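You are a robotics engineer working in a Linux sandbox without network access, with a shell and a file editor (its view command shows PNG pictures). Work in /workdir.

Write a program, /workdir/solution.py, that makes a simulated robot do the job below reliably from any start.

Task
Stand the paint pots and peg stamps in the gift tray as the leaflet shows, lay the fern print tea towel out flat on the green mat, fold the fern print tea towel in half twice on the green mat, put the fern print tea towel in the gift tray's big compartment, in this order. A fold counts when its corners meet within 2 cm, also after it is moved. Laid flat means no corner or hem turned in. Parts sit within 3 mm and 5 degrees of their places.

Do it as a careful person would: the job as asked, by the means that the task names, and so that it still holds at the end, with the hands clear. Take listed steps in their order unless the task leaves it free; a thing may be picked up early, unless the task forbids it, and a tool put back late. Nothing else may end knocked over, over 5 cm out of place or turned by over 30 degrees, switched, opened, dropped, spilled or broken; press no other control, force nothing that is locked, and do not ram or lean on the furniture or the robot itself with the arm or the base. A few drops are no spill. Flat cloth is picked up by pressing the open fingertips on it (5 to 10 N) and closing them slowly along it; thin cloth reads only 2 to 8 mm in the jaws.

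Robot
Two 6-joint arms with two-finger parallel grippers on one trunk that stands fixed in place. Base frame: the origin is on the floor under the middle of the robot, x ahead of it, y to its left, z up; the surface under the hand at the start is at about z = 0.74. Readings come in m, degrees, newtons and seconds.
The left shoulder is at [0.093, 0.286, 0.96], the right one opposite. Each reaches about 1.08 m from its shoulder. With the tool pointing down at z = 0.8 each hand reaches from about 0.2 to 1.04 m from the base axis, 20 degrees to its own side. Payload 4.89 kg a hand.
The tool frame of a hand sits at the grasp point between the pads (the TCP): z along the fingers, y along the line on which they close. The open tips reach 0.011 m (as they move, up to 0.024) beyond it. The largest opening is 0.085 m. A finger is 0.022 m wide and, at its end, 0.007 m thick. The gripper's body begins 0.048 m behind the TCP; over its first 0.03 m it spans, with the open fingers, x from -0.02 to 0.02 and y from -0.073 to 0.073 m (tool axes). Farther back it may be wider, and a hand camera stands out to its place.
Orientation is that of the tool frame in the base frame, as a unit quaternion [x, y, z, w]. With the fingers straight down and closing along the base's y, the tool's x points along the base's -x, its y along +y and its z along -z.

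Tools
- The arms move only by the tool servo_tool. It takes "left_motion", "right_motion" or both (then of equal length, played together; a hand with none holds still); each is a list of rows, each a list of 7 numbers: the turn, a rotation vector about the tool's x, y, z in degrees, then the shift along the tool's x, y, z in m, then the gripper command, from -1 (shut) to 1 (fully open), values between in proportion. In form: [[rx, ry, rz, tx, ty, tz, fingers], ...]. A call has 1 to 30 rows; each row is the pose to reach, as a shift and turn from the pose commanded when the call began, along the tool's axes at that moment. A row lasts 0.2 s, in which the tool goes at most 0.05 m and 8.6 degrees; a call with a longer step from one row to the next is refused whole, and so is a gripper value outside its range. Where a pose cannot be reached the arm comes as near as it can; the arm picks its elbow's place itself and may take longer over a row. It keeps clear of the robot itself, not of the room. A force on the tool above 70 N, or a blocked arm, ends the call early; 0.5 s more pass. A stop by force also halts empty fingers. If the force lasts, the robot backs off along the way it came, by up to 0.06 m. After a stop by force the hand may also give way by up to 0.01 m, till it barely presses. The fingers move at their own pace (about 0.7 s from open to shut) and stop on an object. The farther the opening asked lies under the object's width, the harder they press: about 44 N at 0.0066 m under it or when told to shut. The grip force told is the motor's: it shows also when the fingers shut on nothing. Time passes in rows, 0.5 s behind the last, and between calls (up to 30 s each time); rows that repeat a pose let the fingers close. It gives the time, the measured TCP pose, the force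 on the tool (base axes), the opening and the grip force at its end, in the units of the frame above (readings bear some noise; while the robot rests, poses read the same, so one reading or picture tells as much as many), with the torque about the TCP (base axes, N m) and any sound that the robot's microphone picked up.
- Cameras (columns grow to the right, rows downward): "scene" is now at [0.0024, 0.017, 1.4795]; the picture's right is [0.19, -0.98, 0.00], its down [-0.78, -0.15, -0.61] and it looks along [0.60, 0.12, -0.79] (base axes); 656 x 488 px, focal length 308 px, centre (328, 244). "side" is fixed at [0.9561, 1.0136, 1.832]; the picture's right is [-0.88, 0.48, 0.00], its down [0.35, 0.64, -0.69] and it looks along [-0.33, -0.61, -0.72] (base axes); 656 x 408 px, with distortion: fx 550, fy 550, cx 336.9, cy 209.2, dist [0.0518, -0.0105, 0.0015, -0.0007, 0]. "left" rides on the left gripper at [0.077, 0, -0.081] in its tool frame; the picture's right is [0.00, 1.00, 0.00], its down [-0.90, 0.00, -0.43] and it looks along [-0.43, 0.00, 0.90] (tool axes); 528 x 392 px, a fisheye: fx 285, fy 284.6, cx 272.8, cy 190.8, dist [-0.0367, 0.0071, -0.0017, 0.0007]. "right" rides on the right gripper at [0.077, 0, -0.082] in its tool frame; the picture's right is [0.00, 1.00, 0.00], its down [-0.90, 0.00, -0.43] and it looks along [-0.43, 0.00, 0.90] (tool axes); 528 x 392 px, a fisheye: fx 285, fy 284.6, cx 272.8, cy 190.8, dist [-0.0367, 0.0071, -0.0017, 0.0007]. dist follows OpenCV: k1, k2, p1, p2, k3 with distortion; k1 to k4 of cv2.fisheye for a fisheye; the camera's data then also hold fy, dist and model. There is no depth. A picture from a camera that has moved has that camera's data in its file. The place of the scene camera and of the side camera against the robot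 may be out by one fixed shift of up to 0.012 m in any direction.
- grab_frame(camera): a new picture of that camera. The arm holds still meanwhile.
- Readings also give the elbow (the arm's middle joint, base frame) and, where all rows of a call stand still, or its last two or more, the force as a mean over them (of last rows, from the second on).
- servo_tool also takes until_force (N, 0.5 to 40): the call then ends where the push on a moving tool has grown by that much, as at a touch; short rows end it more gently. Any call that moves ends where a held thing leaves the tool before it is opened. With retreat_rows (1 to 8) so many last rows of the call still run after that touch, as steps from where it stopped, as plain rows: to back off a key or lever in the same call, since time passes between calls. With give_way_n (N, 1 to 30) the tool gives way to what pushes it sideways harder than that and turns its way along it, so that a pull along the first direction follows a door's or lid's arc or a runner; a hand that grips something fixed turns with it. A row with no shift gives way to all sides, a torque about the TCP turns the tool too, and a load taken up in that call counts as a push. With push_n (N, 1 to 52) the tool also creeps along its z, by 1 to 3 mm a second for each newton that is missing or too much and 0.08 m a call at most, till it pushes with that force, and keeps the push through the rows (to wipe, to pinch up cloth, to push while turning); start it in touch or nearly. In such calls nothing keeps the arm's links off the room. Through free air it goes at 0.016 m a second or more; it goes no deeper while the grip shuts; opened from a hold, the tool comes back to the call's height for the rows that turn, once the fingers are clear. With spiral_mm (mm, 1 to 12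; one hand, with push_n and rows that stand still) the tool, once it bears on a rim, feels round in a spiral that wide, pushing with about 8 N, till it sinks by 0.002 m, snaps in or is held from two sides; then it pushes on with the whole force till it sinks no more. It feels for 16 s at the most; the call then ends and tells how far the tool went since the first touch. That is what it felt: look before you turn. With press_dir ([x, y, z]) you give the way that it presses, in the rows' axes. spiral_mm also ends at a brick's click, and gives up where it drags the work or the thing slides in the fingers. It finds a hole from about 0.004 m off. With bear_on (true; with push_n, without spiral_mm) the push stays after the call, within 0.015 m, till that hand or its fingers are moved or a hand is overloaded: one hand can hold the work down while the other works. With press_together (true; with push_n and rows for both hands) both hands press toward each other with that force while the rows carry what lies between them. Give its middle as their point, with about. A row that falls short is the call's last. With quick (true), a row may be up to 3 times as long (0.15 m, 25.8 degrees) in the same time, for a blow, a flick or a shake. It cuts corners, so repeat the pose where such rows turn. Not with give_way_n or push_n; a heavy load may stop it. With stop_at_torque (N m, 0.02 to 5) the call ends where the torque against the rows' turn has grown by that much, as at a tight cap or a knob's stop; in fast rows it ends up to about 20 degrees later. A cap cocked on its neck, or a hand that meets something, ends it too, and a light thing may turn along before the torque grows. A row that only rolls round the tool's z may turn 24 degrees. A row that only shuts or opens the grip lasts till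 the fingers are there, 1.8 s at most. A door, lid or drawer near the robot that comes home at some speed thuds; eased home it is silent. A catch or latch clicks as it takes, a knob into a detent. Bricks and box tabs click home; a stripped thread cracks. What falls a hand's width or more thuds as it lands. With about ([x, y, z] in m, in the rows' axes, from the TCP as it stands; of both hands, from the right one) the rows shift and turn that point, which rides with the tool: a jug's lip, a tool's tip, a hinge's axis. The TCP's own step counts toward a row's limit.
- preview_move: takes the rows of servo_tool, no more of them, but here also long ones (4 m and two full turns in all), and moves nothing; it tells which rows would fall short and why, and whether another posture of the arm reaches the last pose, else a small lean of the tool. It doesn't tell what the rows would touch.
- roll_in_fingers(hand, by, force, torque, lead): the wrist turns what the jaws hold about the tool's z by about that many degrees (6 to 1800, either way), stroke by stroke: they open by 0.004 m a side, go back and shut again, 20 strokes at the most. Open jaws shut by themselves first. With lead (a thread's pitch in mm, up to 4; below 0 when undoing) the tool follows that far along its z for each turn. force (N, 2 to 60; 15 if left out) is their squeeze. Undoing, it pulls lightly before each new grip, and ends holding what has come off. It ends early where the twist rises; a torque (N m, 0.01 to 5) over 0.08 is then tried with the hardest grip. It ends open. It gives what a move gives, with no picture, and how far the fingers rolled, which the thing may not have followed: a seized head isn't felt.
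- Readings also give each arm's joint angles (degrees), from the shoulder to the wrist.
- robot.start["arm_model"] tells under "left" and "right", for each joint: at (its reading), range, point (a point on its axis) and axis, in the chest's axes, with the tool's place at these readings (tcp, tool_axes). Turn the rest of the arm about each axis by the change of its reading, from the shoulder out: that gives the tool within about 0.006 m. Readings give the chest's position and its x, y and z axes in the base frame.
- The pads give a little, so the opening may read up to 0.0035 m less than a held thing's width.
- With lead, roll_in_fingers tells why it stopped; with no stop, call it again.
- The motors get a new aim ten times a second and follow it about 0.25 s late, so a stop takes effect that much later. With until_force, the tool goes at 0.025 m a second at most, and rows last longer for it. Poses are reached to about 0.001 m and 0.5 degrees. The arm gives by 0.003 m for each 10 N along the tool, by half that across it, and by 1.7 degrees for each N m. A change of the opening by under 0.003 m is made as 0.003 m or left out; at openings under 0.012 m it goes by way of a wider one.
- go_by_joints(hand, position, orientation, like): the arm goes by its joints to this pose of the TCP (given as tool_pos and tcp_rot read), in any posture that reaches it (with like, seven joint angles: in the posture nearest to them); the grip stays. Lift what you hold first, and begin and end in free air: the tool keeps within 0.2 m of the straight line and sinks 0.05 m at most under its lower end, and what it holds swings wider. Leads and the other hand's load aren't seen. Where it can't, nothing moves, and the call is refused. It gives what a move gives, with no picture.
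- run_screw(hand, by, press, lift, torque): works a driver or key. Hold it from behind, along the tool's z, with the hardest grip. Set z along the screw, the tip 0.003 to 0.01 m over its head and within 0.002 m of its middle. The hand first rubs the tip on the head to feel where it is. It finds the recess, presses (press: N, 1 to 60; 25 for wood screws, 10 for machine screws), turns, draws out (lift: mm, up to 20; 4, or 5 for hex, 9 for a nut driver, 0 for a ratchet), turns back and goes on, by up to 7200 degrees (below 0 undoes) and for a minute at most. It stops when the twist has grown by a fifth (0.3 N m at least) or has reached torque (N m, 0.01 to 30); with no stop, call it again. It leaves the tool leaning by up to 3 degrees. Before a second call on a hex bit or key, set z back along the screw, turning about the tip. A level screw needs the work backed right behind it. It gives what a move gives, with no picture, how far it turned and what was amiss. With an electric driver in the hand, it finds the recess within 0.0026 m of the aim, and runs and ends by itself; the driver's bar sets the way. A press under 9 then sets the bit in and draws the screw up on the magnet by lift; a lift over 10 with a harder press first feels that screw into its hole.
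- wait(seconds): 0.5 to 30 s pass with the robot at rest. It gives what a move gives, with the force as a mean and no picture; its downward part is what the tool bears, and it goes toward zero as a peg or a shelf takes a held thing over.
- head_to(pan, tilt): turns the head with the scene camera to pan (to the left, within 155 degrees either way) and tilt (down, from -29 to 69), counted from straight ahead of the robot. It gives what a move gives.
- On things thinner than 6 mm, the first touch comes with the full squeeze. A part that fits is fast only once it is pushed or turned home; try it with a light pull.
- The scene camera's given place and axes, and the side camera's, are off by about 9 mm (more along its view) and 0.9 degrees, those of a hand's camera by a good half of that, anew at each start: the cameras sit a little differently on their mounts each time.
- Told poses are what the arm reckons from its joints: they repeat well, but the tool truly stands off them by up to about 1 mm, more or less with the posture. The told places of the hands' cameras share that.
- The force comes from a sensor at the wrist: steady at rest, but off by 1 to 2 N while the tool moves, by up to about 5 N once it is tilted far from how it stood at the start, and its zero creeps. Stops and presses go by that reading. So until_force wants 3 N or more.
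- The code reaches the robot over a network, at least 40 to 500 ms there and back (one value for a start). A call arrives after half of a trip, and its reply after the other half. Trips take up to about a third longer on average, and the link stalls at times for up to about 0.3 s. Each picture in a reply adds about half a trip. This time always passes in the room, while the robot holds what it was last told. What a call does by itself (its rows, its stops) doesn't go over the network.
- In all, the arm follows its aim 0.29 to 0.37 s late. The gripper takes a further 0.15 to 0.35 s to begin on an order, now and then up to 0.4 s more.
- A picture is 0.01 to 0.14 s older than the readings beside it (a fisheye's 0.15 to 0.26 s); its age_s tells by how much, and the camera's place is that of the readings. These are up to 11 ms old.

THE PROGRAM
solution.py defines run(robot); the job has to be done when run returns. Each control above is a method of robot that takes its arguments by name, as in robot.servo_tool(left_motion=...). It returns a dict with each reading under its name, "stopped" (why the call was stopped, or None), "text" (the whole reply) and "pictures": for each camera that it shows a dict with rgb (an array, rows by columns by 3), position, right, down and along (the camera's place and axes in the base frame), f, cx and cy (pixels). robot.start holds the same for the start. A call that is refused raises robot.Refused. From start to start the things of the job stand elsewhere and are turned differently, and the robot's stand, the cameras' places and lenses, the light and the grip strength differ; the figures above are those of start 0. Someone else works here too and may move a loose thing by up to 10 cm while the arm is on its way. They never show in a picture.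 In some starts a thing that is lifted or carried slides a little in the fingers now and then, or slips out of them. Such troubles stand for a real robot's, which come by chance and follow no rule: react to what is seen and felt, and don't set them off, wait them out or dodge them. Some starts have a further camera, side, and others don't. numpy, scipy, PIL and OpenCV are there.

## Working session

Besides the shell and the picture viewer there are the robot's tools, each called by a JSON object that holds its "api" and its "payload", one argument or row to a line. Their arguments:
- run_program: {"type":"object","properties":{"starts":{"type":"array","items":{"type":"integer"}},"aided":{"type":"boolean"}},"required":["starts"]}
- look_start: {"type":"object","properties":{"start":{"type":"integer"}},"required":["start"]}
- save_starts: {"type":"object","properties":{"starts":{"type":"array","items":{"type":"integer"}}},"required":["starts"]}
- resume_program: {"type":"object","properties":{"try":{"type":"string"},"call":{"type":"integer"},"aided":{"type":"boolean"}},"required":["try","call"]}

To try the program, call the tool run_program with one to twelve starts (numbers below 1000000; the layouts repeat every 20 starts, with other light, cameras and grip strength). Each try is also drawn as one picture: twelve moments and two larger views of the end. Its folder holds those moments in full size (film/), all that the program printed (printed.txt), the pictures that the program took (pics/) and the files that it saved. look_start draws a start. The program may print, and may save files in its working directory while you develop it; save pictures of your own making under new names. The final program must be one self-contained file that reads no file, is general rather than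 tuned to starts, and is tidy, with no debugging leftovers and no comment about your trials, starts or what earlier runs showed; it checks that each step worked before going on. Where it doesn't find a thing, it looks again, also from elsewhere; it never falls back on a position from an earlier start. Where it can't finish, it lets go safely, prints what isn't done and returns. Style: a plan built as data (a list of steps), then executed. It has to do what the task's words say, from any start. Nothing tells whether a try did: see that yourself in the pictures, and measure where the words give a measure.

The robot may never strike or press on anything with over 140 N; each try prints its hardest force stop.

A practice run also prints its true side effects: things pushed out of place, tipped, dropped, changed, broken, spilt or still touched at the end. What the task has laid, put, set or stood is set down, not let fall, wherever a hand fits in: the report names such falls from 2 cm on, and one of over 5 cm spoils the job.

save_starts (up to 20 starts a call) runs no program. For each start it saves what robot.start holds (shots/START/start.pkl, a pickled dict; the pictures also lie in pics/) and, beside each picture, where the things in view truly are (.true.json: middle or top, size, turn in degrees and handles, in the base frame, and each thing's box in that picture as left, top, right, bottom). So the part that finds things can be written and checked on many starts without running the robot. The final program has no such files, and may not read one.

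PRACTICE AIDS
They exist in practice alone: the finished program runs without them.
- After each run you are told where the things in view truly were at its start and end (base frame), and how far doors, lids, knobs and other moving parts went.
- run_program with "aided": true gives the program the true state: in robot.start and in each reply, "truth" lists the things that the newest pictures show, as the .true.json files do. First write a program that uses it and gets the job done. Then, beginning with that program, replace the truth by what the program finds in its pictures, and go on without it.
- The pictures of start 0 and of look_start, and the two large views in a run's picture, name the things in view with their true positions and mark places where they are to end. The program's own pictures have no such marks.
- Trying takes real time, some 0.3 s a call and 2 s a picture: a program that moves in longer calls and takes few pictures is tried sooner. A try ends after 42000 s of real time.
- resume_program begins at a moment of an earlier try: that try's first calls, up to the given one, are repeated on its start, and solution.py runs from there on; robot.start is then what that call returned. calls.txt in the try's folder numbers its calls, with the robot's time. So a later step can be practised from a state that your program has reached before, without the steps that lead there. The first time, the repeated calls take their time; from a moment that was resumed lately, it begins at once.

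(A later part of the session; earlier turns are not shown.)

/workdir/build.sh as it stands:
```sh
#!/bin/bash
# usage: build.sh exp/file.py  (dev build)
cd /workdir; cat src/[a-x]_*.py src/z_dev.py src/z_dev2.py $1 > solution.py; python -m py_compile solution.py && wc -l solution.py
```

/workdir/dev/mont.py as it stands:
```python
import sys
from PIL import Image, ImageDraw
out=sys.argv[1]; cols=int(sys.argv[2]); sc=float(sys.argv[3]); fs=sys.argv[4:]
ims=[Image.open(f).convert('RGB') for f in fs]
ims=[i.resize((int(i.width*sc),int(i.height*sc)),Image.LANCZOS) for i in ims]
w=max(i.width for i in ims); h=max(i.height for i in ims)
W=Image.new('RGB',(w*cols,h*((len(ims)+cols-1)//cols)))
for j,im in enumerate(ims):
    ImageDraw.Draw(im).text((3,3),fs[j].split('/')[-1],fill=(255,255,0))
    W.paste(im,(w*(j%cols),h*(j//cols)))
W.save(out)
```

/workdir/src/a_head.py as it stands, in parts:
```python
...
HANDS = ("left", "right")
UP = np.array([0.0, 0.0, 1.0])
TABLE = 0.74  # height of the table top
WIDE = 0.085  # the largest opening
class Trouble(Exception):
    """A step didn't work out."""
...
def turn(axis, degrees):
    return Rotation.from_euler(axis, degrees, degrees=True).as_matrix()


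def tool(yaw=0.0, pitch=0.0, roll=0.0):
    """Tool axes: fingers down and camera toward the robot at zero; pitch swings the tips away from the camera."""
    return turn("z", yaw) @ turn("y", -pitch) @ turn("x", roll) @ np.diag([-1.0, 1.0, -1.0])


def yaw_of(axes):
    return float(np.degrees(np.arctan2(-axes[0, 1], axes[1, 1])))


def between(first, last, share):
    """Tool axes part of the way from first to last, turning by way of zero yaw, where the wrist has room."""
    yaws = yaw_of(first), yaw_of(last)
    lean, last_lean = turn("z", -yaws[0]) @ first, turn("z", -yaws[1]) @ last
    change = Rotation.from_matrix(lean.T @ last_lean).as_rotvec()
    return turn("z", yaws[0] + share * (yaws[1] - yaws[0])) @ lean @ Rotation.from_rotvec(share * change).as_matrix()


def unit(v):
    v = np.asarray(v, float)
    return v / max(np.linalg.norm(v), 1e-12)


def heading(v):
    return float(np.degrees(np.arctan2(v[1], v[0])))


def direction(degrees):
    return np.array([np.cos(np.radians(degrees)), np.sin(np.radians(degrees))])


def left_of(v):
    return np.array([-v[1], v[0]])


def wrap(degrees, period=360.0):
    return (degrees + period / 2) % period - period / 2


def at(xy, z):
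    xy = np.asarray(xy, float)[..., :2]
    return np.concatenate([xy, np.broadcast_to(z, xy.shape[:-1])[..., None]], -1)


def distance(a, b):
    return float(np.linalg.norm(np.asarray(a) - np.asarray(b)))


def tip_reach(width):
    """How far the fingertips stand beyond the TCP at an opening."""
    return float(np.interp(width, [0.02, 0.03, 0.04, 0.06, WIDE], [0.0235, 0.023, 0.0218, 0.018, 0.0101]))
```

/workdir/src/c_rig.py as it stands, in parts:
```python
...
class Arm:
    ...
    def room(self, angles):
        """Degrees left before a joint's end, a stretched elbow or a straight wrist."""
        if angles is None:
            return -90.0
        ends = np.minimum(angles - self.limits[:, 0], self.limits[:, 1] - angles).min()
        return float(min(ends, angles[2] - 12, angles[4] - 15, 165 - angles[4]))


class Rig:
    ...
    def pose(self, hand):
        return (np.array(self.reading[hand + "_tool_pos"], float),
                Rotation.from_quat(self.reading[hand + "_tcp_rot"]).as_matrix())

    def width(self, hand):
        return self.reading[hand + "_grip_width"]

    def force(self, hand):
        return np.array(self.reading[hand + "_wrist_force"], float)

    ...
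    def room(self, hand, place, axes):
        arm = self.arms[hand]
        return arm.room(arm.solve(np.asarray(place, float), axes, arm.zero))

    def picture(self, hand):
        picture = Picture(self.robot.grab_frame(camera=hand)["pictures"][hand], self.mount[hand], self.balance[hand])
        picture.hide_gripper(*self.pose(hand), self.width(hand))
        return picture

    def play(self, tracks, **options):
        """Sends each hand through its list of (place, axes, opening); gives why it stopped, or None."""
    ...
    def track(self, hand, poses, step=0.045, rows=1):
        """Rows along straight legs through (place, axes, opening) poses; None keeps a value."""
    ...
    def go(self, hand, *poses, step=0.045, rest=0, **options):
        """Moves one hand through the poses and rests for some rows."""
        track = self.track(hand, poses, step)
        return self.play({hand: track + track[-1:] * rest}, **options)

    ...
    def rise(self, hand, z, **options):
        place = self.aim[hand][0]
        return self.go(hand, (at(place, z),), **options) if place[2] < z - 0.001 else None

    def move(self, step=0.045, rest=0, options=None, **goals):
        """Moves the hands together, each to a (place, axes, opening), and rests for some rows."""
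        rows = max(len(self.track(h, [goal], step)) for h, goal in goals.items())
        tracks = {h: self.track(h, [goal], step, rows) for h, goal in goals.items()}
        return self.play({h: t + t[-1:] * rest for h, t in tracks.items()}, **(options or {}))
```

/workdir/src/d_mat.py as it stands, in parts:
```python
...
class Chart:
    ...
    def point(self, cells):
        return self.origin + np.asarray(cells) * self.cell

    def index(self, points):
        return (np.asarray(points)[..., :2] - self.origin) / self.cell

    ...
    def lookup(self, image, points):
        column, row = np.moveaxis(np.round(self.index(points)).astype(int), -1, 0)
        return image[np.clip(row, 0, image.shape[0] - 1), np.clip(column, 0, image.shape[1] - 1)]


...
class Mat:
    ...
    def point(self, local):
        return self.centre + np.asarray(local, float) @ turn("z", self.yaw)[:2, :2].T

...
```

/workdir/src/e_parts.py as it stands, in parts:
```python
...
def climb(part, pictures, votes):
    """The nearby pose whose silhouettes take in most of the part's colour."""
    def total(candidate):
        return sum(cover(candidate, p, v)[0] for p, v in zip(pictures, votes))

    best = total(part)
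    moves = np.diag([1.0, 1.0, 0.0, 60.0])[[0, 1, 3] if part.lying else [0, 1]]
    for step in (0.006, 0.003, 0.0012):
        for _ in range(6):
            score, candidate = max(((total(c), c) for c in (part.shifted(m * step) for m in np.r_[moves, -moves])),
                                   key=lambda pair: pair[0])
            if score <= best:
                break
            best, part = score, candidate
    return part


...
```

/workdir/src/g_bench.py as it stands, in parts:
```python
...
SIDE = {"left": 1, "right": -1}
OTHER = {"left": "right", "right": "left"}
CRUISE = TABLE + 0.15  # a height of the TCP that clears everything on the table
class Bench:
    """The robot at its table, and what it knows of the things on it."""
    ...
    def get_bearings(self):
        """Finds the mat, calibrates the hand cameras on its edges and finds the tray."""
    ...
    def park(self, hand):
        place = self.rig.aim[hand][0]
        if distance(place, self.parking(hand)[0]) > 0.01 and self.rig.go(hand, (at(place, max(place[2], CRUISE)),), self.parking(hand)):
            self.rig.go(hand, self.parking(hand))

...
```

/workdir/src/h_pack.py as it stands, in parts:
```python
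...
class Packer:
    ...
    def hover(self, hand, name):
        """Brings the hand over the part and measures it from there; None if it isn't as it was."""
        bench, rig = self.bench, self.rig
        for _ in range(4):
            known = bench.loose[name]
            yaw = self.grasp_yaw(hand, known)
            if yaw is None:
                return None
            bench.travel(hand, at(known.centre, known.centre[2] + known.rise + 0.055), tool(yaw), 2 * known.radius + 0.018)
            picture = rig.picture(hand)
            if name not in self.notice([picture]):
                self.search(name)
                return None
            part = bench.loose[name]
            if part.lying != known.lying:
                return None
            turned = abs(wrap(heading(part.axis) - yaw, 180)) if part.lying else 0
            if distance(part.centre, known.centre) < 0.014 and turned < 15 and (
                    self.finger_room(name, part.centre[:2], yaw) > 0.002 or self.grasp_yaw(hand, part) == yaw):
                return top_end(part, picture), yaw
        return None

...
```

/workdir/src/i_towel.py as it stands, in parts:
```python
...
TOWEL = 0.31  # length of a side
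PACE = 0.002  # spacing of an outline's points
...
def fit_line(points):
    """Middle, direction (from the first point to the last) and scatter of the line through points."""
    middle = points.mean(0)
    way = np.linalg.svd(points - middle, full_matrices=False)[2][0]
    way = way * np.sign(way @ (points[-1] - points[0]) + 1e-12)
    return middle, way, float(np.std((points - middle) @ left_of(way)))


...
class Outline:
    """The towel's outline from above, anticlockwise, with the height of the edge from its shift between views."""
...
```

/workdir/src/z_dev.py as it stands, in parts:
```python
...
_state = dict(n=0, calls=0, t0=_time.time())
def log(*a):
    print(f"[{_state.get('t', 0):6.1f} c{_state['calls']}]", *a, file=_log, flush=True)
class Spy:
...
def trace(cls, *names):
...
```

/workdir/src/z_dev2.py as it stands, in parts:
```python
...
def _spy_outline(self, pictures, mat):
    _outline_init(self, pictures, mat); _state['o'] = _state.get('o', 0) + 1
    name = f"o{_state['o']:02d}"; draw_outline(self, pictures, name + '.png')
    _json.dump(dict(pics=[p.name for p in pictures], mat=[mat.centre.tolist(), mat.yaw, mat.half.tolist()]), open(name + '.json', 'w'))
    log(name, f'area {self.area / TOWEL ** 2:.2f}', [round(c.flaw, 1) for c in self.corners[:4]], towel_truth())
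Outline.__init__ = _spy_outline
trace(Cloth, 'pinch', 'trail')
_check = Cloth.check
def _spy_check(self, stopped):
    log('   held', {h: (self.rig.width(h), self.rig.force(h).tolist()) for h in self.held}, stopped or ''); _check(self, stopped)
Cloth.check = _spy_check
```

```bash
cd /workdir; for s in 8 28 48 68; do echo == $s; grep RESULT runs/018_start$s/log.txt | cut -d' ' -f4- | sed 's/.*RESULT//' | cut -c1-150; done; python dev/mont.py dev/m.png 4 0.75 $(grep RESULT runs/018_start8/log.txt | awk '{print "runs/018_start8/"$NF".png"}')
```

```text
== 8
 edge 1 span 0.03 push 10 steps 1 flaw 0.4 tiperr 4.3 time 2.1 w 0.0085 0.0024 p014_left p015_left
 edge -1 span 0.03 push 5 steps 1 flaw 3.4 tiperr 9.3 time 2.9 w 0.0031 0.0024 p019_left p020_left
 diag -1 span 0.05 push 5 steps 1 flaw 2.5 tiperr 4.7 time 2.7 w 0.0085 0.0082 p024_left p025_left
 diag 1 span 0.04 push 5 steps 4 flaw 2.0 tiperr 5.1 time 7.7 w 0.0027 0.0027 p029_left p030_left
 diag -1 span 0.03 push 10 steps 8 flaw 0.7 tiperr 1.4 time 4.7 w 0.0 0.0 p034_left p035_left
 diag -1 span 0.03 push 8 steps 1 flaw 0.3 tiperr 2.4 time 2.5 w 0.0014 0.0014 p039_left p040_left
 edge 1 span 0.04 push 5 steps 8 flaw 0.3 tiperr 2.5 time 3.3 w 0.0024 0.0024 p044_left p045_left
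 edge 1 span 0.05 push 8 steps 8 flaw 0.2 tiperr 2.3 time 7.9 w 0.0048 0.0024 p049_left p050_left
== 28
 edge 1 span 0.05 push 8 steps 4 flaw 0.4 tiperr 4.0 time 7.6 w 0.0028 0.0028 p012_left p013_left
 edge -1 span 0.04 push 5 steps 8 flaw 0.3 tiperr 3.0 time 9.4 w 0.0024 0.0024 p017_left p018_left
 diag 1 span 0.05 push 8 steps 4 flaw 0.3 tiperr 1.7 time 8.6 w 0.0024 0.0024 p022_left p023_left
 diag 1 span 0.03 push 10 steps 4 flaw 0.8 tiperr 4.2 time 3.4 w 0.002 0.0016 p027_left p028_left
 edge 1 span 0.03 push 10 steps 1 flaw 1.9 tiperr 6.3 time 6.2 w 0.0028 0.002 p032_left p033_left
 edge -1 span 0.05 push 10 steps 1 flaw 3.1 tiperr 9.3 time 6.2 w 0.0048 0.0024 p037_left p038_left
 edge -1 span 0.05 push 5 steps 8 flaw 2.7 tiperr 6.3 time 3.9 w 0.0024 0.0024 p042_left p043_left
 edge 1 span 0.05 push 5 steps 1 flaw 4.3 tiperr 9.7 time 3.6 w 0.0036 0.0036 p047_left p048_left
== 48
 edge -1 span 0.04 push 10 steps 1 flaw 0.3 tiperr 3.3 time 6.0 w 0.0033 0.0026 p012_left p013_left
 edge -1 span 0.04 push 10 steps 8 flaw 1.7 tiperr 1.3 time 4.5 w 0.0023 0.0023 p017_left p018_left
 edge 1 span 0.03 push 10 steps 4 flaw 0.7 tiperr 2.7 time 2.6 w 0.002 0.002 p022_left p023_left
 edge -1 span 0.04 push 5 steps 8 flaw 1.6 tiperr 3.1 time 4.6 w 0.0023 0.0023 p027_left p028_left
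 diag -1 span 0.04 push 5 steps 4 flaw 0.6 tiperr 0.8 time 7.6 w 0.0023 0.0023 p032_left p033_left
 edge -1 span 0.05 push 8 steps 8 flaw 0.3 tiperr 0.8 time 9.4 w 0.0089 0.0023 p037_left p038_left
 edge 1 span 0.04 push 5 steps 8 flaw 1.7 tiperr 1.9 time 8.2 w 0.0036 0.0023 p042_left p043_left
 edge 1 span 0.05 push 8 steps 4 flaw 2.9 tiperr 4.2 time 8.2 w 0.0033 0.0033 p047_left p048_left
== 68
 diag -1 span 0.04 push 10 steps 4 flaw 0.4 tiperr 4.2 time 8.4 w 0.0021 0.0021 p012_left p013_left
 edge 1 span 0.04 push 5 steps 4 flaw 0.7 tiperr 3.0 time 3.8 w 0.0032 0.0023 p017_left p018_left
 edge 1 span 0.05 push 5 steps 8 flaw 1.0 tiperr 4.3 time 4.4 w 0.0027 0.0027 p022_left p023_left
 edge -1 span 0.04 push 8 steps 8 flaw 1.6 tiperr 3.7 time 9.8 w 0.0071 0.0032 p027_left p028_left
 diag 1 span 0.04 push 5 steps 1 flaw 3.1 tiperr 4.0 time 7.1 w 0.0021 0.0021 p032_left p033_left
 edge 1 span 0.03 push 8 steps 1 flaw 2.1 tiperr 5.0 time 6.9 w 0.0023 0.0023 p037_left p038_left
 diag 1 span 0.04 push 5 steps 4 flaw 6.6 tiperr 14.3 time 3.9 w 0.0021 0.0021 p042_left p043_left
 edge 1 span 0.04 push 8 steps 4 flaw 2.0 tiperr 2.5 time 8.7 w 0.0027 0.0023 p047_left p048_left
```

View /workdir/dev/m.png

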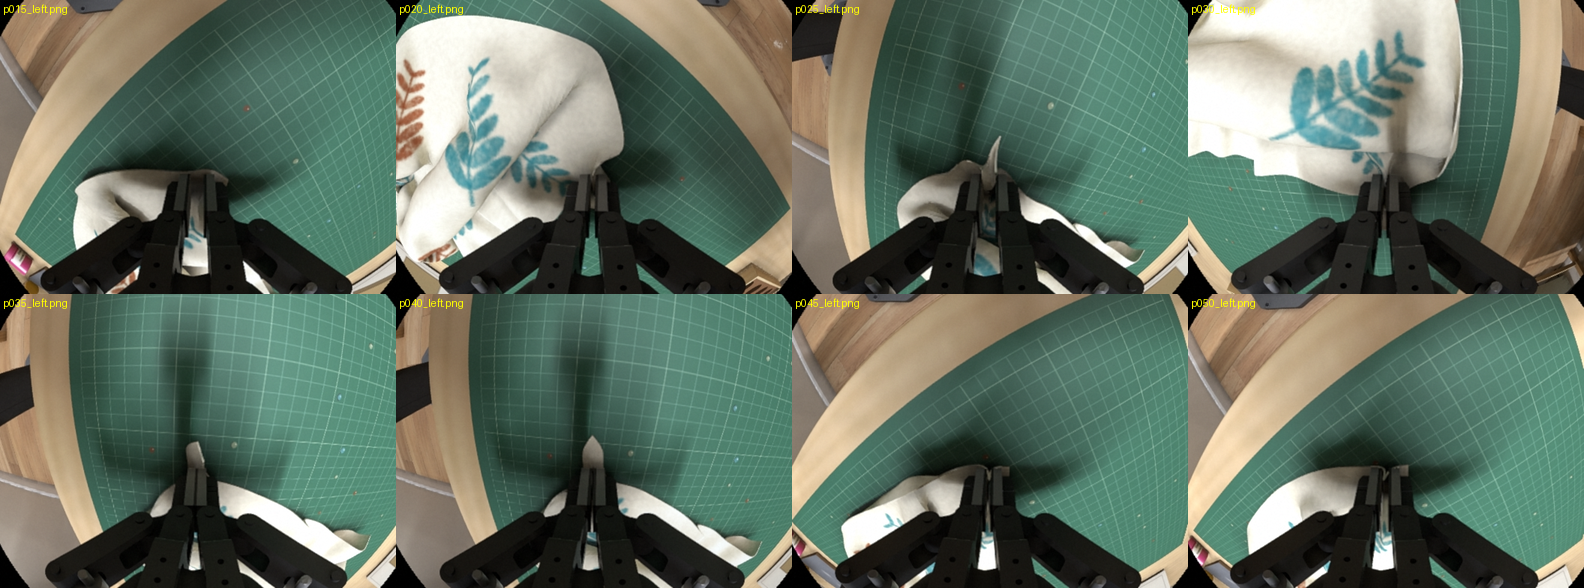

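```bash
cd /workdir && cat > src/j_cloth.py <<'EOF'
# ---------------------------------------------------------------- handling cloth

SPAN = 0.04  # the opening from which the fingers gather cloth
PRESS = 7.0  # newtons, with which they bear on it
INSET = 0.013  # from a hem to the middle of the fingertips
CAMERA = np.array([0.077, 0.0, -0.081])  # in the tool's frame
REST = TABLE + tip_reach(0.0) + 0.008  # the TCP's height with held cloth just on the mat


class Grip:
    """A pinch: the fingers close in the direction along, toward the one that stays at spot; inward is into the cloth."""

    def __init__(self, spot, along, inward, span=SPAN, centred=False):
        self.spot, self.along, self.inward, self.span, self.centred = np.array(spot), unit(along), unit(inward), span, centred

    @classmethod
    def at_corner(cls, corner, way):
        along = corner.edges[way]
        inward = way * left_of(along)
        return cls(corner.tip + (SPAN + 0.009) * along + INSET * inward, along, inward)

    @property
    def start(self):
        """Where the middle between the open fingers is."""
        return self.spot - self.along * self.span / 2 * (not self.centred)


class Cloth:
    """Looks at the towel, pinches it, lifts it and lays it down."""

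    def __init__(self, bench):
        self.bench, self.rig = bench, bench.rig
        self.held = set()

    def look(self, hand):
        """The towel's outline, from three places above the mat."""
        rig, mat, pictures = self.rig, self.bench.mat, []
        if OTHER[hand] not in self.held:
            self.bench.park(OTHER[hand])
        rig.rise(hand, CRUISE)
        for ahead, aside in ((0.04, 0.18), (-0.18, 0.1), (0.0, -0.06 if OTHER[hand] not in self.held else -0.02)):
            for back in np.arange(0, 0.2, 0.02):
                axes = tool(0, np.degrees(np.arctan2(back - ahead, 0.4)) - 12)
                place = at(mat.point([ahead - back, SIDE[hand] * aside]), TABLE + 0.4) - axes @ CAMERA
                if rig.room(hand, place, axes) > 6:
                    break
            rig.go(hand, (place, axes, WIDE), rest=1)
            pictures.append(rig.picture(hand))
        return Outline(pictures, mat)

    def stance(self, hand, grip, wish=0.0):
        """Tool axes for a pinch, as upright and as near the wished yaw as the arm allows; None if out of reach."""
        yaw = wish + wrap(heading(grip.along) + 90 - wish, 180)
        for pitch in (0, 8, -8, 16, -16, 24, -24):
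            for axes in (tool(yaw, pitch), tool(wrap(yaw + 180), pitch)):
                if abs(yaw_of(axes)) < 135 and all(self.rig.room(hand, at(spot, z), axes) > 4
                                                   for spot, z in ((grip.start, REST + 0.05), (grip.spot, REST))):
                    return axes
        return None

    def aloft(self, hand, tips, yaw):
        """The pose with the fingertips at a place, leaning away from the shoulder no more than the arm needs."""
        away = heading(tips[:2] - self.rig.arms[hand].points[0][:2])
        for lean in range(0, 61, 10):
            axes = turn("z", away) @ turn("y", -lean) @ turn("z", -away) @ tool(yaw)
            place = tips - tip_reach(0.0) * axes[:, 2]
            if self.rig.room(hand, place, axes) > 14:
                break
        return place, axes

    def tips(self, hand):
        place, axes = self.rig.aim[hand]
        return place + tip_reach(0.0) * axes[:, 2]

    def touching(self, spot, axes, opening):
        """Where the TCP is with the fingertips on the table at a spot."""
        return at(spot, TABLE + 0.011 * abs(axes[2, 0])) - tip_reach(opening) * axes[:, 2]

    def pinch(self, hand, grip, wish=0.0):
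        """Presses the open fingertips on the cloth and closes them along it."""
        rig, axes = self.rig, self.stance(hand, grip, wish)
        if axes is None:
            raise Trouble("the towel is out of reach")
        place = self.touching(grip.start, axes, grip.span)
        if rig.go(hand, (place + 0.09 * UP, axes, grip.span), (place + 0.02 * UP,)):
            raise Trouble("the hand doesn't get to the towel")
        rig.go(hand, (place + 0.003 * UP,), step=0.005, until_force=5)
        rig.go(hand, (None,), rest=1, push_n=PRESS)
        place, poses = rig.aim[hand][0], []
        for share in (0.25, 0.5, 0.75, 1.0):
            poses += [(None, None, grip.span * (1 - share))]
            poses += [(place + at(share * (grip.spot - grip.start), 0.0),)] * (not grip.centred)
        rig.go(hand, *poses, push_n=PRESS)
        self.held.add(hand)
        self.check(None)

    def check(self, stopped):
        """Makes sure that a move went through with the cloth still in the fingers."""
        if any(self.rig.width(hand) < 0.0008 for hand in self.held):
            raise Trouble("the towel isn't in the fingers")
        if stopped:
            raise Trouble("a hand didn't get there with the towel")

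    def release(self, *hands):
        """Opens the fingers and lifts them off."""
        rig = self.rig
        rig.move(rest=1, **{h: (None, None, SPAN) for h in hands})
        rig.move(step=0.025, **{h: (rig.aim[h][0] - 0.06 * rig.aim[h][1][:, 2],) for h in hands})
        self.held -= set(hands)

    def smooth_out(self):
        """Lets go of a taut hem: the outer fingers slide along the mat and draw the pinched ridges flat."""
        rig = self.rig
        spots = {h: self.tips(h)[:2] for h in HANDS}
        outward = {h: unit(spots[h] - spots[OTHER[h]]) for h in HANDS}
        tracks = {}
        for hand in HANDS:
            axes = rig.aim[hand][1]
            poses = [(self.touching(spots[hand], axes, 0.0) + 0.0005 * UP,)]
            for opening in np.linspace(0, SPAN, 5)[1:]:
                poses += [(self.touching(spots[hand] + outward[hand] * opening / 2, axes, opening),), (None, None, opening)]
            tracks[hand] = rig.track(hand, poses)
        rig.play(tracks)
        self.release(*HANDS)

    def trail(self, hand, inward):
        """Lets the towel hang from one hand, and lays it along the mat toward that hand's side."""
        rig, mat, side = self.rig, self.bench.mat, SIDE[hand]
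        yaw = wrap(yaw_of(rig.aim[hand][1]) - 90 * side - heading(inward))
        yaw = yaw if abs(yaw) < 120 else wrap(yaw + 180)
        ahead = min(0.0, 0.68 - mat.centre[0])
        top, *way_down = (self.aloft(hand, at(mat.point([ahead, aside * side]), TABLE + height), yaw)
                          for aside, height in ((-0.18, 0.45), (-0.13, 0.39), (0.04, 0.22), (0.21, 0.055), (0.235, 0.012)))
        halfway = self.aloft(hand, at((self.tips(hand) + top[0]) / 2, TABLE + 0.27), (yaw + yaw_of(rig.aim[hand][1])) / 2)
        self.check(rig.go(hand, halfway, top, step=0.035, rest=3))
        self.check(rig.go(hand, *way_down, step=0.03))

    def swing(self, middle, height, bearing=None, spread=None, step=0.03, rest=0):
        """Moves both hands like the ends of a bar, which points from the right one to the left at the bearing."""
        ends = {h: self.tips(h) for h in HANDS}
        bar, centre = (ends["left"] - ends["right"])[:2], (ends["left"] + ends["right"]) / 2
        change = 0.0 if bearing is None else wrap(bearing - heading(bar))
        growth = 0.0 if spread is None else spread - np.linalg.norm(bar)
        goal = at(middle, TABLE + height)
        yaws = {h: yaw_of(self.rig.aim[h][1]) for h in HANDS}

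        def tips(hand, share):
            half = direction(heading(bar) + share * change) * (np.linalg.norm(bar) + share * growth) / 2
            return centre + share * (goal - centre) + at(SIDE[hand] * half, 0.0)

        first = {h: self.rig.aim[h][1] for h in HANDS}
        last = {h: self.aloft(h, tips(h, 1.0), np.clip(yaws[h] + change, -130, 130))[1] for h in HANDS}
        turning = max(10 * Rotation.from_matrix(first[h].T @ between(first[h], last[h], 0.1)).magnitude() for h in HANDS)
        rows = int(max((distance(goal, centre) + abs(np.radians(change)) * 0.2 + abs(growth)) / step, turning / 0.12)) + 1
        tracks = {h: [] for h in HANDS}
        for hand in HANDS:
            for share in np.r_[np.linspace(0, 1, rows + 1)[1:], [1.0] * rest]:
                axes = between(first[hand], last[hand], share)
                tracks[hand].append((tips(hand, share) - tip_reach(0.0) * axes[:, 2], axes, 0.0))
        self.check(self.rig.play(tracks))

    def stretch(self, longest):
        """Draws the hands apart till the cloth between them is taut, to that distance at most."""
        rig = self.rig
        bar = self.tips("left") - self.tips("right")
        if np.linalg.norm(bar) < longest - 0.003:
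            goal = rig.aim["left"][0] + unit(bar) * (longest - np.linalg.norm(bar))
            if rig.go("left", (goal,), step=0.0035, until_force=3.5):
                rig.go("left", (rig.aim["left"][0] - 0.004 * unit(bar),))
        self.check(None)

    def lay_out(self, longest, trailing):
        """Hangs the towel between the hands and lays it down, trailing away from the robot (1) or toward it (-1)."""
        mat = self.bench.mat
        here = (self.tips("left") + self.tips("right"))[:2] / 2
        near = mat.point([min(0.0, 0.68 - mat.centre[0]), 0.0])
        self.swing((here + near) / 2, 0.16, spread=distance(self.tips("left"), self.tips("right")) - 0.005)
        self.swing(near, 0.37, mat.yaw + 90, rest=2)
        self.stretch(longest)
        self.swing(mat.point([0.165 * trailing, 0]), 0.33, rest=2)
        self.swing(mat.point([0.14 * trailing, 0]), 0.275, step=0.02)
        self.swing(mat.point([-0.11 * trailing, 0]), 0.035)
        self.swing(mat.point([-0.145 * trailing, 0]), 0.008, step=0.015)
EOF
cat > src/k_spread.py <<'EOF'
# ---------------------------------------------------------------- spreading the towel

class Spreader:
    """Works from the heap to one corner, from there to the next, and lays the towel out by these two."""

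    def __init__(self, cloth):
        self.cloth, self.mat = cloth, cloth.bench.mat
        self.chance = np.random.default_rng(0)

    def is_flat(self, outline):
        _, size, _ = cv2.minAreaRect(outline.points.astype(np.float32))
        corners = [c for c in outline.corners if c.flaw < 1.5]
        return len(corners) == 4 and min(size) > TOWEL - 0.008 and outline.area > 0.96 * size[0] * size[1]

    def hem_grip(self, outline, corner, way, spare=0.012):
        """A pinch at the far end of the straight hem that runs from a corner, and how far that is from it."""
        hem = outline.hem(corner, way)[:, :2]
        last = len(hem) - int(spare / PACE)
        if last < 24:
            return None, 0.0
        middle, along, _ = fit_line(hem[last - 20:last])
        inward = way * left_of(along)
        return Grip(middle + INSET * inward, along, inward, centred=True), distance(middle, corner.tip)

    def pairs(self, outline):
        """Yields (cost, grips by hand) for the ways to take the towel by one hem."""
        corners = [c for c in outline.corners if c.flaw < 2.5]
        for corner in corners:
            for way in (1, -1):
                options = []
                for other in corners:
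                    chord = other.tip - corner.tip
                    if (abs(np.linalg.norm(chord) - TOWEL + 0.01) < 0.03 and unit(chord) @ corner.edges[way] > 0.9
                            and unit(chord) @ other.edges[-way] < -0.9):
                        options.append((other.flaw, Grip.at_corner(other, -way)))
                grip, length = self.hem_grip(outline, corner, way)
                if length > 0.17:
                    options.append((8 - 15 * length, grip))
                for cost, second in options:
                    grips = sorted((Grip.at_corner(corner, way), second), key=lambda g: -g.spot[1])
                    askew = abs(wrap(heading(grips[0].spot - grips[1].spot) - 90))
                    if all(self.cloth.stance(h, g) is not None for h, g in zip(HANDS, grips)):
                        yield corner.flaw + cost + askew / 90, dict(zip(HANDS, grips))

    def lay_by_hem(self, grips):
        cloth = self.cloth
        bar = grips["left"].spot - grips["right"].spot
        for hand in HANDS:
            cloth.pinch(hand, grips[hand], wrap(heading(bar) - 90))
        cloth.lay_out(np.linalg.norm(bar) + 0.03, 1 if left_of(bar) @ (grips["left"].inward + grips["right"].inward) < 0 else -1)
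        cloth.smooth_out()

    def first_grip(self, outline):
        """The hand and pinch for the likeliest corner, and the way from it into the cloth."""
        choices = []
        for corner in outline.corners:
            for way in (1, -1):
                grip = Grip.at_corner(corner, way)
                if not outline.chart.lookup(outline.mask, grip.spot) or corner.flaw > 3:
                    grip = Grip(corner.tip + 0.036 * corner.inward, left_of(corner.inward), corner.inward, centred=True)
                hand = "left" if grip.spot[1] > self.mat.centre[1] else "right"
                cost = min(corner.flaw, 4) - 12 * distance(corner.tip, outline.centre) + self.chance.uniform(0, 0.7)
                if self.cloth.stance(hand, grip) is not None:
                    choices.append((cost, hand, grip, corner.inward))
        if not choices:
            raise Trouble("no corner of the towel is within reach")
        return min(choices, key=lambda choice: choice[0])[1:]

    def second_grip(self, outline, holder):
        """With one corner held: a pinch at a neighbouring corner (True), or on a hem by the opposite one (False)."""
        anchor, hand = self.cloth.tips(holder)[:2], OTHER[holder]
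        for corner in (c for c in outline.corners if c.flaw < 2.5):
            chord = anchor - corner.tip
            way = max((1, -1), key=lambda w: corner.edges[w] @ chord)
            grip = Grip.at_corner(corner, way)
            if (0.22 < np.linalg.norm(chord) < TOWEL + 0.01 and unit(chord) @ corner.edges[way] > 0.9
                    and self.cloth.stance(hand, grip) is not None):
                return grip, True
        far = max(outline.corners, key=lambda c: distance(c.tip, anchor) - 0.02 * c.flaw)
        if far.flaw < 3.5 and distance(far.tip, anchor) > TOWEL:
            grip, length = max((self.hem_grip(outline, far, way) for way in (1, -1)), key=lambda pair: pair[1])
            if length > 0.045 and self.cloth.stance(hand, grip) is not None:
                return grip, False
        return None, False

    def work_round(self, outline):
        """Trails the towel by a corner, and goes on from there to a second one while that hand holds on."""
        cloth = self.cloth
        holder, grip, inward = self.first_grip(outline)
        cloth.bench.park(OTHER[holder])
        cloth.pinch(holder, grip)
        cloth.trail(holder, inward)
        for _ in range(3):
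            grip, neighbour = self.second_grip(cloth.look(OTHER[holder]), holder)
            if grip is None:
                break
            cloth.pinch(OTHER[holder], grip, wrap(heading(SIDE[holder] * (cloth.tips(holder)[:2] - grip.spot)) - 90))
            cloth.lay_out(TOWEL - 0.04 if neighbour else 1.25 * TOWEL, 1)
            if neighbour:
                return cloth.smooth_out()
            cloth.release(OTHER[holder])
        return cloth.release(holder)

    def spread(self):
        cloth = self.cloth
        for _ in range(6):
            try:
                outline = cloth.look("left")
                if self.is_flat(outline):
                    return outline
                _, grips = min(self.pairs(outline), key=lambda pair: pair[0], default=(0, None))
                if grips is not None:
                    self.lay_by_hem(grips)
                else:
                    self.work_round(outline)
            except Trouble as trouble:
                print(f"{trouble}; looking again")
                cloth.put_down()
        raise Trouble("the towel doesn't lie flat")
EOF
cat >> src/j_cloth.py <<'EOF'

    def put_down(self):
        """Lowers what the hands still hold onto the mat and lets go."""
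        rig, mat = self.rig, self.bench.mat
        for hand in [h for h in self.held if rig.width(h) < 0.0008]:
            self.release(hand)
        if len(self.held) == 1:
            hand = next(iter(self.held))
            self.bench.park(OTHER[hand])
            if self.tips(hand)[2] > TABLE + 0.03:
                return self.trail(hand, [0, -SIDE[hand]]), self.release(hand)
        if self.held:
            rig.move(step=0.03, **{h: (at(rig.aim[h][0], REST + 0.02),) for h in self.held})
            self.release(*self.held)
EOF
python - <<'EOF'
import re
p='/workdir/src/z_dev2.py'; s=open(p).read()
s=s.replace("trace(Cloth, 'pinch', 'trail')","""trace(Cloth, 'trail', 'lay_out', 'smooth_out', 'put_down'); trace(Spreader, 'lay_by_hem', 'work_round')
_pinch = Cloth.pinch
def _spy_pinch(self, hand, grip, *a):
    name = f"o{_state['o']:02d}.png"; im = cv2.imread(name); o = _state['outline']; H, W = im.shape[:2]
    def px(p):
        c = o.chart.index(p); return int(round(W - 1 - c[1])), int(round(H - 1 - c[0]))
    for s in (-1, 1):
        m = grip.start + s * (grip.span / 2 + 0.003) * grip.along
        cv2.line(im, px(m - 0.011 * left_of(grip.along)), px(m + 0.011 * left_of(grip.along)), (0, 160, 0) if hand == 'left' else (160, 0, 160), 3)
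    cv2.imwrite(name, im); t = _state['t']
    try: _pinch(self, hand, grip, *a)
    finally: log('pinch', hand, grip.spot * 1000, 'yaw %.0f' % yaw_of(self.rig.aim[hand][1]), 'tilt %.0f' % np.degrees(np.arccos(min(1, -self.rig.aim[hand][1][2, 2]))), 'w', self.rig.width(hand), 'took %.0f' % (_state['t'] - t))
Cloth.pinch = _spy_pinch
_stretch = Cloth.stretch
def _spy_stretch(self, longest):
    d = distance(self.tips('left'), self.tips('right')); _stretch(self, longest)
    log('stretch %.3f -> %.3f of %.3f' % (d, distance(self.tips('left'), self.tips('right')), longest), {h: (self.rig.width(h), self.rig.force(h)[1]) for h in HANDS})
Cloth.stretch = _spy_stretch""")
s=s.replace("_state['o'] = _state.get('o', 0) + 1","_state['o'] = _state.get('o', 0) + 1; _state['outline'] = self")
s=s.replace("""    log('   held', {h: (self.rig.width(h), self.rig.force(h).tolist()) for h in self.held}, stopped or ''); _check(self, stopped)""","""    try: _check(self, stopped)
    except Trouble as e: log('   CHECK', e, {h: (self.rig.width(h), (self.rig.pose(h)[0] * 1000).round().tolist()) for h in self.held}, str(stopped)[:80]); raise""")
open(p,'w').write(s)
EOF
cat > exp/t3.py <<'EOF'
def run(robot):
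    bench = Bench(Spy(robot)); cloth = Cloth(bench)
    bench.get_bearings(); log('mat', bench.mat.centre * 1000, bench.mat.yaw, bench.mat.half * 1000)
    try: Spreader(cloth).spread(); print('flat')
    except Trouble as e: print(e)
    print('t', _state['t'], 'real', round(_time.time() - _state['t0']))
EOF
sed -i 's/for _ in range(6):\n            try/XX/' src/k_spread.py; python - <<'EOF'
p='/workdir/src/k_spread.py'; s=open(p).read()
s=s.replace("for _ in range(6):","for _ in range(4):"); open(p,'w').write(s)
EOF
./build.sh exp/t3.py
```

```text
1711 solution.py
```

{"api": "run_program", "payload": {
  "starts": [0,4,7,8,17,18],
  "aided": true
}}

```text
start 0: the program ran to its end; ended at 347 s after 146 calls; force stops 0; side effects: none; picture: runs/019_start0/film.png
truly, at the start (base frame, m): gift tray middle [0.612, 0.49, 0.754], turned -98.0 degrees; teal fabric paint pot middle [0.612, -0.24, 0.771], turned -87.0 degrees; yellow fabric paint pot middle [0.47, -0.307, 0.771], turned 51.0 degrees; pink fabric paint pot middle [0.711, -0.329, 0.771], turned -5.0 degrees; blue fabric paint pot middle [0.679, -0.273, 0.771], turned -115.0 degrees; green peg stamp middle [0.555, -0.323, 0.771], turned 93.0 degrees; red peg stamp middle [0.611, -0.309, 0.771], turned 152.0 degrees; black peg stamp middle [0.55, -0.244, 0.771], turned 173.0 degrees; fern print tea towel middle [0.574, -0.001, 0.761], its own corners [[0.685, 0.059, 0.75], [0.612, -0.033, 0.741], [0.479, -0.048, 0.741], [0.48, 0.116, 0.744]], 24% lying open; green mat top [0.575, 0.07, 0.74], turned -90.0 degrees; gift tray's big compartment top [0.552, 0.498, 0.745], turned -98.0 degrees; small parts board middle [0.584, -0.282, 0.744], turned -87.0 degrees; gift set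 leaflet middle [0.902, 0.068, 0.873], turned -89.0 degrees
truly, at the end (base frame, m): gift tray middle [0.612, 0.49, 0.754], turned -98.0 degrees; teal fabric paint pot middle [0.612, -0.24, 0.771], turned -87.0 degrees; yellow fabric paint pot middle [0.47, -0.307, 0.771], turned 51.0 degrees; pink fabric paint pot middle [0.711, -0.329, 0.771], turned -5.0 degrees; blue fabric paint pot middle [0.679, -0.273, 0.771], turned -115.0 degrees; green peg stamp middle [0.555, -0.323, 0.771], turned 93.0 degrees; red peg stamp middle [0.611, -0.309, 0.771], turned 152.0 degrees; black peg stamp middle [0.55, -0.244, 0.771], turned 173.0 degrees; fern print tea towel middle [0.565, 0.04, 0.744], its own corners [[0.45, -0.032, 0.742], [0.733, -0.022, 0.741], [0.734, 0.231, 0.741], [0.499, 0.105, 0.741]], 71% lying open; green mat top [0.575, 0.07, 0.74], turned -90.0 degrees; gift tray's big compartment top [0.552, 0.498, 0.745], turned -98.0 degrees; gift set leaflet middle [0.902, 0.068, 0.873], turned -89.0 degrees; small parts board middle [0.584, -0.282, 0.744], turned -87.0 degrees
the towel doesn't lie flat
t 346.7 real 1261

start 4: the program ran to its end; ended at 222 s after 119 calls; force stops 0; side effects: none; picture: runs/019_start4/film.png
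truly, at the start (base frame, m): gift tray middle [0.587, 0.496, 0.754], turned -75.0 degrees; teal fabric paint pot middle [0.572, -0.236, 0.771], turned -7.0 degrees; yellow fabric paint pot middle [0.462, -0.217, 0.771], turned -4.0 degrees; pink fabric paint pot middle [0.615, -0.414, 0.758], turned -3.0 degrees; blue fabric paint pot middle [0.68, -0.33, 0.771], turned -90.0 degrees; green peg stamp middle [0.564, -0.349, 0.771], turned -86.0 degrees; red peg stamp middle [0.68, -0.25, 0.771], turned 130.0 degrees; black peg stamp middle [0.611, -0.308, 0.771], turned -166.0 degrees; fern print tea towel middle [0.616, 0.024, 0.76], its own corners [[0.723, 0.07, 0.748], [0.658, -0.019, 0.741], [0.546, -0.062, 0.741], [0.553, 0.159, 0.741]], 24% lying open; green mat top [0.575, 0.07, 0.74], turned -90.0 degrees; gift tray's big compartment top [0.529, 0.48, 0.745], turned -75.0 degrees; small parts board middle [0.585, -0.29, 0.744], turned -90.0 degrees
truly, at the end (base frame, m): gift tray middle [0.587, 0.496, 0.754], turned -75.0 degrees; teal fabric paint pot middle [0.572, -0.236, 0.771], turned -7.0 degrees; yellow fabric paint pot middle [0.462, -0.217, 0.771], turned -4.0 degrees; pink fabric paint pot middle [0.615, -0.414, 0.758], turned -3.0 degrees; blue fabric paint pot middle [0.68, -0.33, 0.771], turned -90.0 degrees; green peg stamp middle [0.564, -0.349, 0.771], turned -86.0 degrees; red peg stamp middle [0.68, -0.25, 0.771], turned 130.0 degrees; black peg stamp middle [0.611, -0.308, 0.771], turned -166.0 degrees; fern print tea towel middle [0.505, 0.106, 0.745], its own corners [[0.448, -0.068, 0.742], [0.634, 0.092, 0.741], [0.664, 0.173, 0.749], [0.471, 0.212, 0.75]], 57% lying open; green mat top [0.575, 0.07, 0.74], turned -90.0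 degrees; gift tray's big compartment top [0.529, 0.48, 0.745], turned -75.0 degrees; small parts board middle [0.585, -0.29, 0.744], turned -90.0 degrees; gift set leaflet middle [0.93, 0.107, 0.873], turned -89.0 degrees
the hand doesn't get to the towel; looking again
the hand doesn't get to the towel; looking again
the hand doesn't get to the towel; looking again
the towel doesn't lie flat
t 221.9 real 853

start 7: the program ran to its end; ended at 357 s after 164 calls; force stops 0; side effects: none; picture: runs/019_start7/film.png
truly, at the start (base frame, m): gift tray middle [0.734, 0.566, 0.754], turned 127.0 degrees; teal fabric paint pot middle [0.715, -0.302, 0.771], turned -99.0 degrees; yellow fabric paint pot middle [0.58, -0.334, 0.771], turned -135.0 degrees; pink fabric paint pot middle [0.577, -0.232, 0.771], turned -84.0 degrees; blue fabric paint pot middle [0.761, -0.367, 0.771], turned 17.0 degrees; green peg stamp middle [0.657, -0.354, 0.771], turned -16.0 degrees; red peg stamp middle [0.761, -0.235, 0.771], turned -138.0 degrees; black peg stamp middle [0.656, -0.263, 0.771], turned 1.0 degrees; fern print tea towel middle [0.668, 0.006, 0.758], its own corners [[0.771, 0.07, 0.753], [0.707, -0.028, 0.741], [0.635, -0.099, 0.741], [0.66, 0.118, 0.765]], 26% lying open; green mat top [0.675, 0.07, 0.74], turned -90.0 degrees; gift tray's big compartment top [0.782, 0.601, 0.745], turned 127.0 degrees; small parts board middle [0.685, -0.29, 0.744], turned -90.0 degrees
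truly, at the end (base frame, m): gift tray middle [0.734, 0.566, 0.754], turned 127.0 degrees; teal fabric paint pot middle [0.715, -0.302, 0.771], turned -99.0 degrees; yellow fabric paint pot middle [0.58, -0.334, 0.771], turned -135.0 degrees; pink fabric paint pot middle [0.577, -0.232, 0.771], turned -84.0 degrees; blue fabric paint pot middle [0.761, -0.367, 0.771], turned 17.0 degrees; green peg stamp middle [0.657, -0.354, 0.771], turned -16.0 degrees; red peg stamp middle [0.761, -0.235, 0.771], turned -138.0 degrees; black peg stamp middle [0.656, -0.263, 0.771], turned 1.0 degrees; fern print tea towel middle [0.685, 0.039, 0.744], its own corners [[0.835, 0.231, 0.741], [0.772, -0.082, 0.741], [0.529, -0.051, 0.741], [0.56, 0.232, 0.741]], 77% lying open; green mat top [0.675, 0.07, 0.74], turned -90.0 degrees; gift tray's big compartment top [0.782, 0.601, 0.745], turned 127.0 degrees; gift set leaflet middle [1.024, 0.077, 0.873], turned -95.0 degrees; small parts board middle [0.685, -0.29, 0.744], turned -90.0 degrees
the towel doesn't lie flat
t 357.1 real 1391

start 8: the program ran to its end; ended at 320 s after 149 calls; force stops 0; side effects: none; picture: runs/019_start8/film.png
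truly, at the start (base frame, m): gift tray middle [0.841, 0.408, 0.754], turned 87.0 degrees; teal fabric paint pot middle [0.815, -0.35, 0.771], turned -90.0 degrees; yellow fabric paint pot middle [0.676, -0.521, 0.758], turned 177.0 degrees; pink fabric paint pot middle [0.611, -0.338, 0.758], turned -92.0 degrees; blue fabric paint pot middle [0.848, -0.469, 0.771], turned 28.0 degrees; green peg stamp middle [0.789, -0.444, 0.771], turned 111.0 degrees; red peg stamp middle [0.88, -0.35, 0.771], turned 130.0 degrees; black peg stamp middle [0.748, -0.339, 0.771], turned 160.0 degrees; fern print tea towel middle [0.756, -0.104, 0.759], its own corners [[0.861, -0.022, 0.758], [0.814, -0.134, 0.741], [0.706, -0.188, 0.741], [0.668, 0.026, 0.741]], 31% lying open; green mat top [0.775, -0.03, 0.74], turned -90.0 degrees; gift tray's big compartment top [0.901, 0.405, 0.745], turned 87.0 degrees; small parts board middle [0.785, -0.39, 0.744], turned -90.0 degrees
truly, at the end (base frame, m): gift tray middle [0.841, 0.408, 0.754], turned 87.0 degrees; teal fabric paint pot middle [0.815, -0.35, 0.771], turned -90.0 degrees; yellow fabric paint pot middle [0.676, -0.521, 0.758], turned 177.0 degrees; pink fabric paint pot middle [0.611, -0.338, 0.758], turned -92.0 degrees; blue fabric paint pot middle [0.848, -0.469, 0.771], turned 28.0 degrees; green peg stamp middle [0.789, -0.444, 0.771], turned 111.0 degrees; red peg stamp middle [0.88, -0.35, 0.771], turned 130.0 degrees; black peg stamp middle [0.748, -0.339, 0.771], turned 160.0 degrees; fern print tea towel middle [0.794, -0.014, 0.743], its own corners [[0.611, -0.167, 0.744], [0.801, -0.129, 0.741], [0.873, 0.156, 0.748], [0.609, 0.121, 0.741]], 73% lying open; green mat top [0.775, -0.03, 0.74], turned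 -90.0 degrees; gift tray's big compartment top [0.901, 0.405, 0.745], turned 87.0 degrees; small parts board middle [0.785, -0.39, 0.744], turned -90.0 degrees
the towel doesn't lie flat
t 319.6 real 1199

start 17: the program ran to its end; ended at 294 s after 142 calls; force stops 0; side effects: none; picture: runs/019_start17/film.png
truly, at the start (base frame, m): gift tray middle [0.775, 0.519, 0.754], turned 101.0 degrees; teal fabric paint pot middle [0.765, -0.25, 0.771], turned -90.0 degrees; yellow fabric paint pot middle [0.563, -0.394, 0.758], turned -59.0 degrees; pink fabric paint pot middle [0.617, -0.161, 0.758], turned -4.0 degrees; blue fabric paint pot middle [0.799, -0.335, 0.771], turned -15.0 degrees; green peg stamp middle [0.736, -0.312, 0.771], turned -105.0 degrees; red peg stamp middle [0.7, -0.365, 0.771], turned 138.0 degrees; black peg stamp middle [0.703, -0.25, 0.771], turned 170.0 degrees; fern print tea towel middle [0.703, 0.005, 0.756], its own corners [[0.804, 0.092, 0.741], [0.76, -0.022, 0.741], [0.616, -0.08, 0.741], [0.645, 0.094, 0.753]], 31% lying open; green mat top [0.725, 0.07, 0.74], turned -90.0 degrees; gift tray's big compartment top [0.834, 0.531, 0.745], turned 101.0 degrees; small parts board middle [0.735, -0.29, 0.744], turned -90.0 degrees
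truly, at the end (base frame, m): gift tray middle [0.775, 0.519, 0.754], turned 101.0 degrees; teal fabric paint pot middle [0.765, -0.25, 0.771], turned -90.0 degrees; yellow fabric paint pot middle [0.563, -0.394, 0.758], turned -59.0 degrees; pink fabric paint pot middle [0.617, -0.161, 0.758], turned -4.0 degrees; blue fabric paint pot middle [0.799, -0.335, 0.771], turned -15.0 degrees; green peg stamp middle [0.736, -0.312, 0.771], turned -105.0 degrees; red peg stamp middle [0.7, -0.365, 0.771], turned 138.0 degrees; black peg stamp middle [0.703, -0.25, 0.771], turned 170.0 degrees; fern print tea towel middle [0.668, 0.11, 0.754], its own corners [[0.686, 0.282, 0.755], [0.758, 0.005, 0.745], [0.663, -0.014, 0.741], [0.621, 0.162, 0.741]], 32% lying open; green mat top [0.725, 0.07, 0.74], turned -90.0 degrees; gift tray's big compartment top [0.834, 0.531, 0.745], turned 101.0 degrees; gift set leaflet middle [1.046, 0.075, 0.873], turned -89.0 degrees
the towel doesn't lie flat
t 294.1 real 1174

start 18: the program ran to its end; ended at 325 s after 161 calls; force stops 0; side effects: none; picture: runs/019_start18/film.png
truly, at the start (base frame, m): gift tray middle [0.708, 0.36, 0.754], turned -86.0 degrees; teal fabric paint pot middle [0.715, -0.4, 0.771], turned -90.0 degrees; yellow fabric paint pot middle [0.598, -0.47, 0.771], turned -37.0 degrees; pink fabric paint pot middle [0.511, -0.397, 0.758], turned -92.0 degrees; blue fabric paint pot middle [0.718, -0.452, 0.771], turned 87.0 degrees; green peg stamp middle [0.691, -0.508, 0.771], turned -92.0 degrees; red peg stamp middle [0.78, -0.4, 0.771], turned 130.0 degrees; black peg stamp middle [0.653, -0.4, 0.771], turned 170.0 degrees; fern print tea towel middle [0.67, -0.13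, 0.759], its own corners [[0.783, -0.069, 0.755], [0.721, -0.169, 0.741], [0.631, -0.229, 0.741], [0.614, -0.003, 0.741]], 26% lying open; green mat top [0.675, -0.08, 0.74], turned -90.0 degrees; gift tray's big compartment top [0.649, 0.356, 0.745], turned -86.0 degrees; small parts board middle [0.685, -0.44, 0.744], turned -90.0 degrees
truly, at the end (base frame, m): gift tray middle [0.708, 0.36, 0.754], turned -86.0 degrees; teal fabric paint pot middle [0.715, -0.4, 0.771], turned -90.0 degrees; yellow fabric paint pot middle [0.598, -0.47, 0.771], turned -37.0 degrees; pink fabric paint pot middle [0.511, -0.397, 0.758], turned -92.0 degrees; blue fabric paint pot middle [0.718, -0.452, 0.771], turned 87.0 degrees; green peg stamp middle [0.691, -0.508, 0.771], turned -92.0 degrees; red peg stamp middle [0.78, -0.4, 0.771], turned 130.0 degrees; black peg stamp middle [0.653, -0.4, 0.771], turned 170.0 degrees; fern print tea towel middle [0.706, -0.094, 0.746], its own corners [[0.512, 0.045, 0.741], [0.755, 0.009, 0.744], [0.808, -0.202, 0.743], [0.552, -0.209, 0.741]], 70% lying open; green mat top [0.675, -0.08, 0.74], turned -90.0 degrees; gift tray's big compartment top [0.649, 0.356, 0.745], turned -86.0 degrees; small parts board middle [0.685, -0.44, 0.744], turned -90.0 degrees
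the towel doesn't lie flat
t 325.2 real 1298
```

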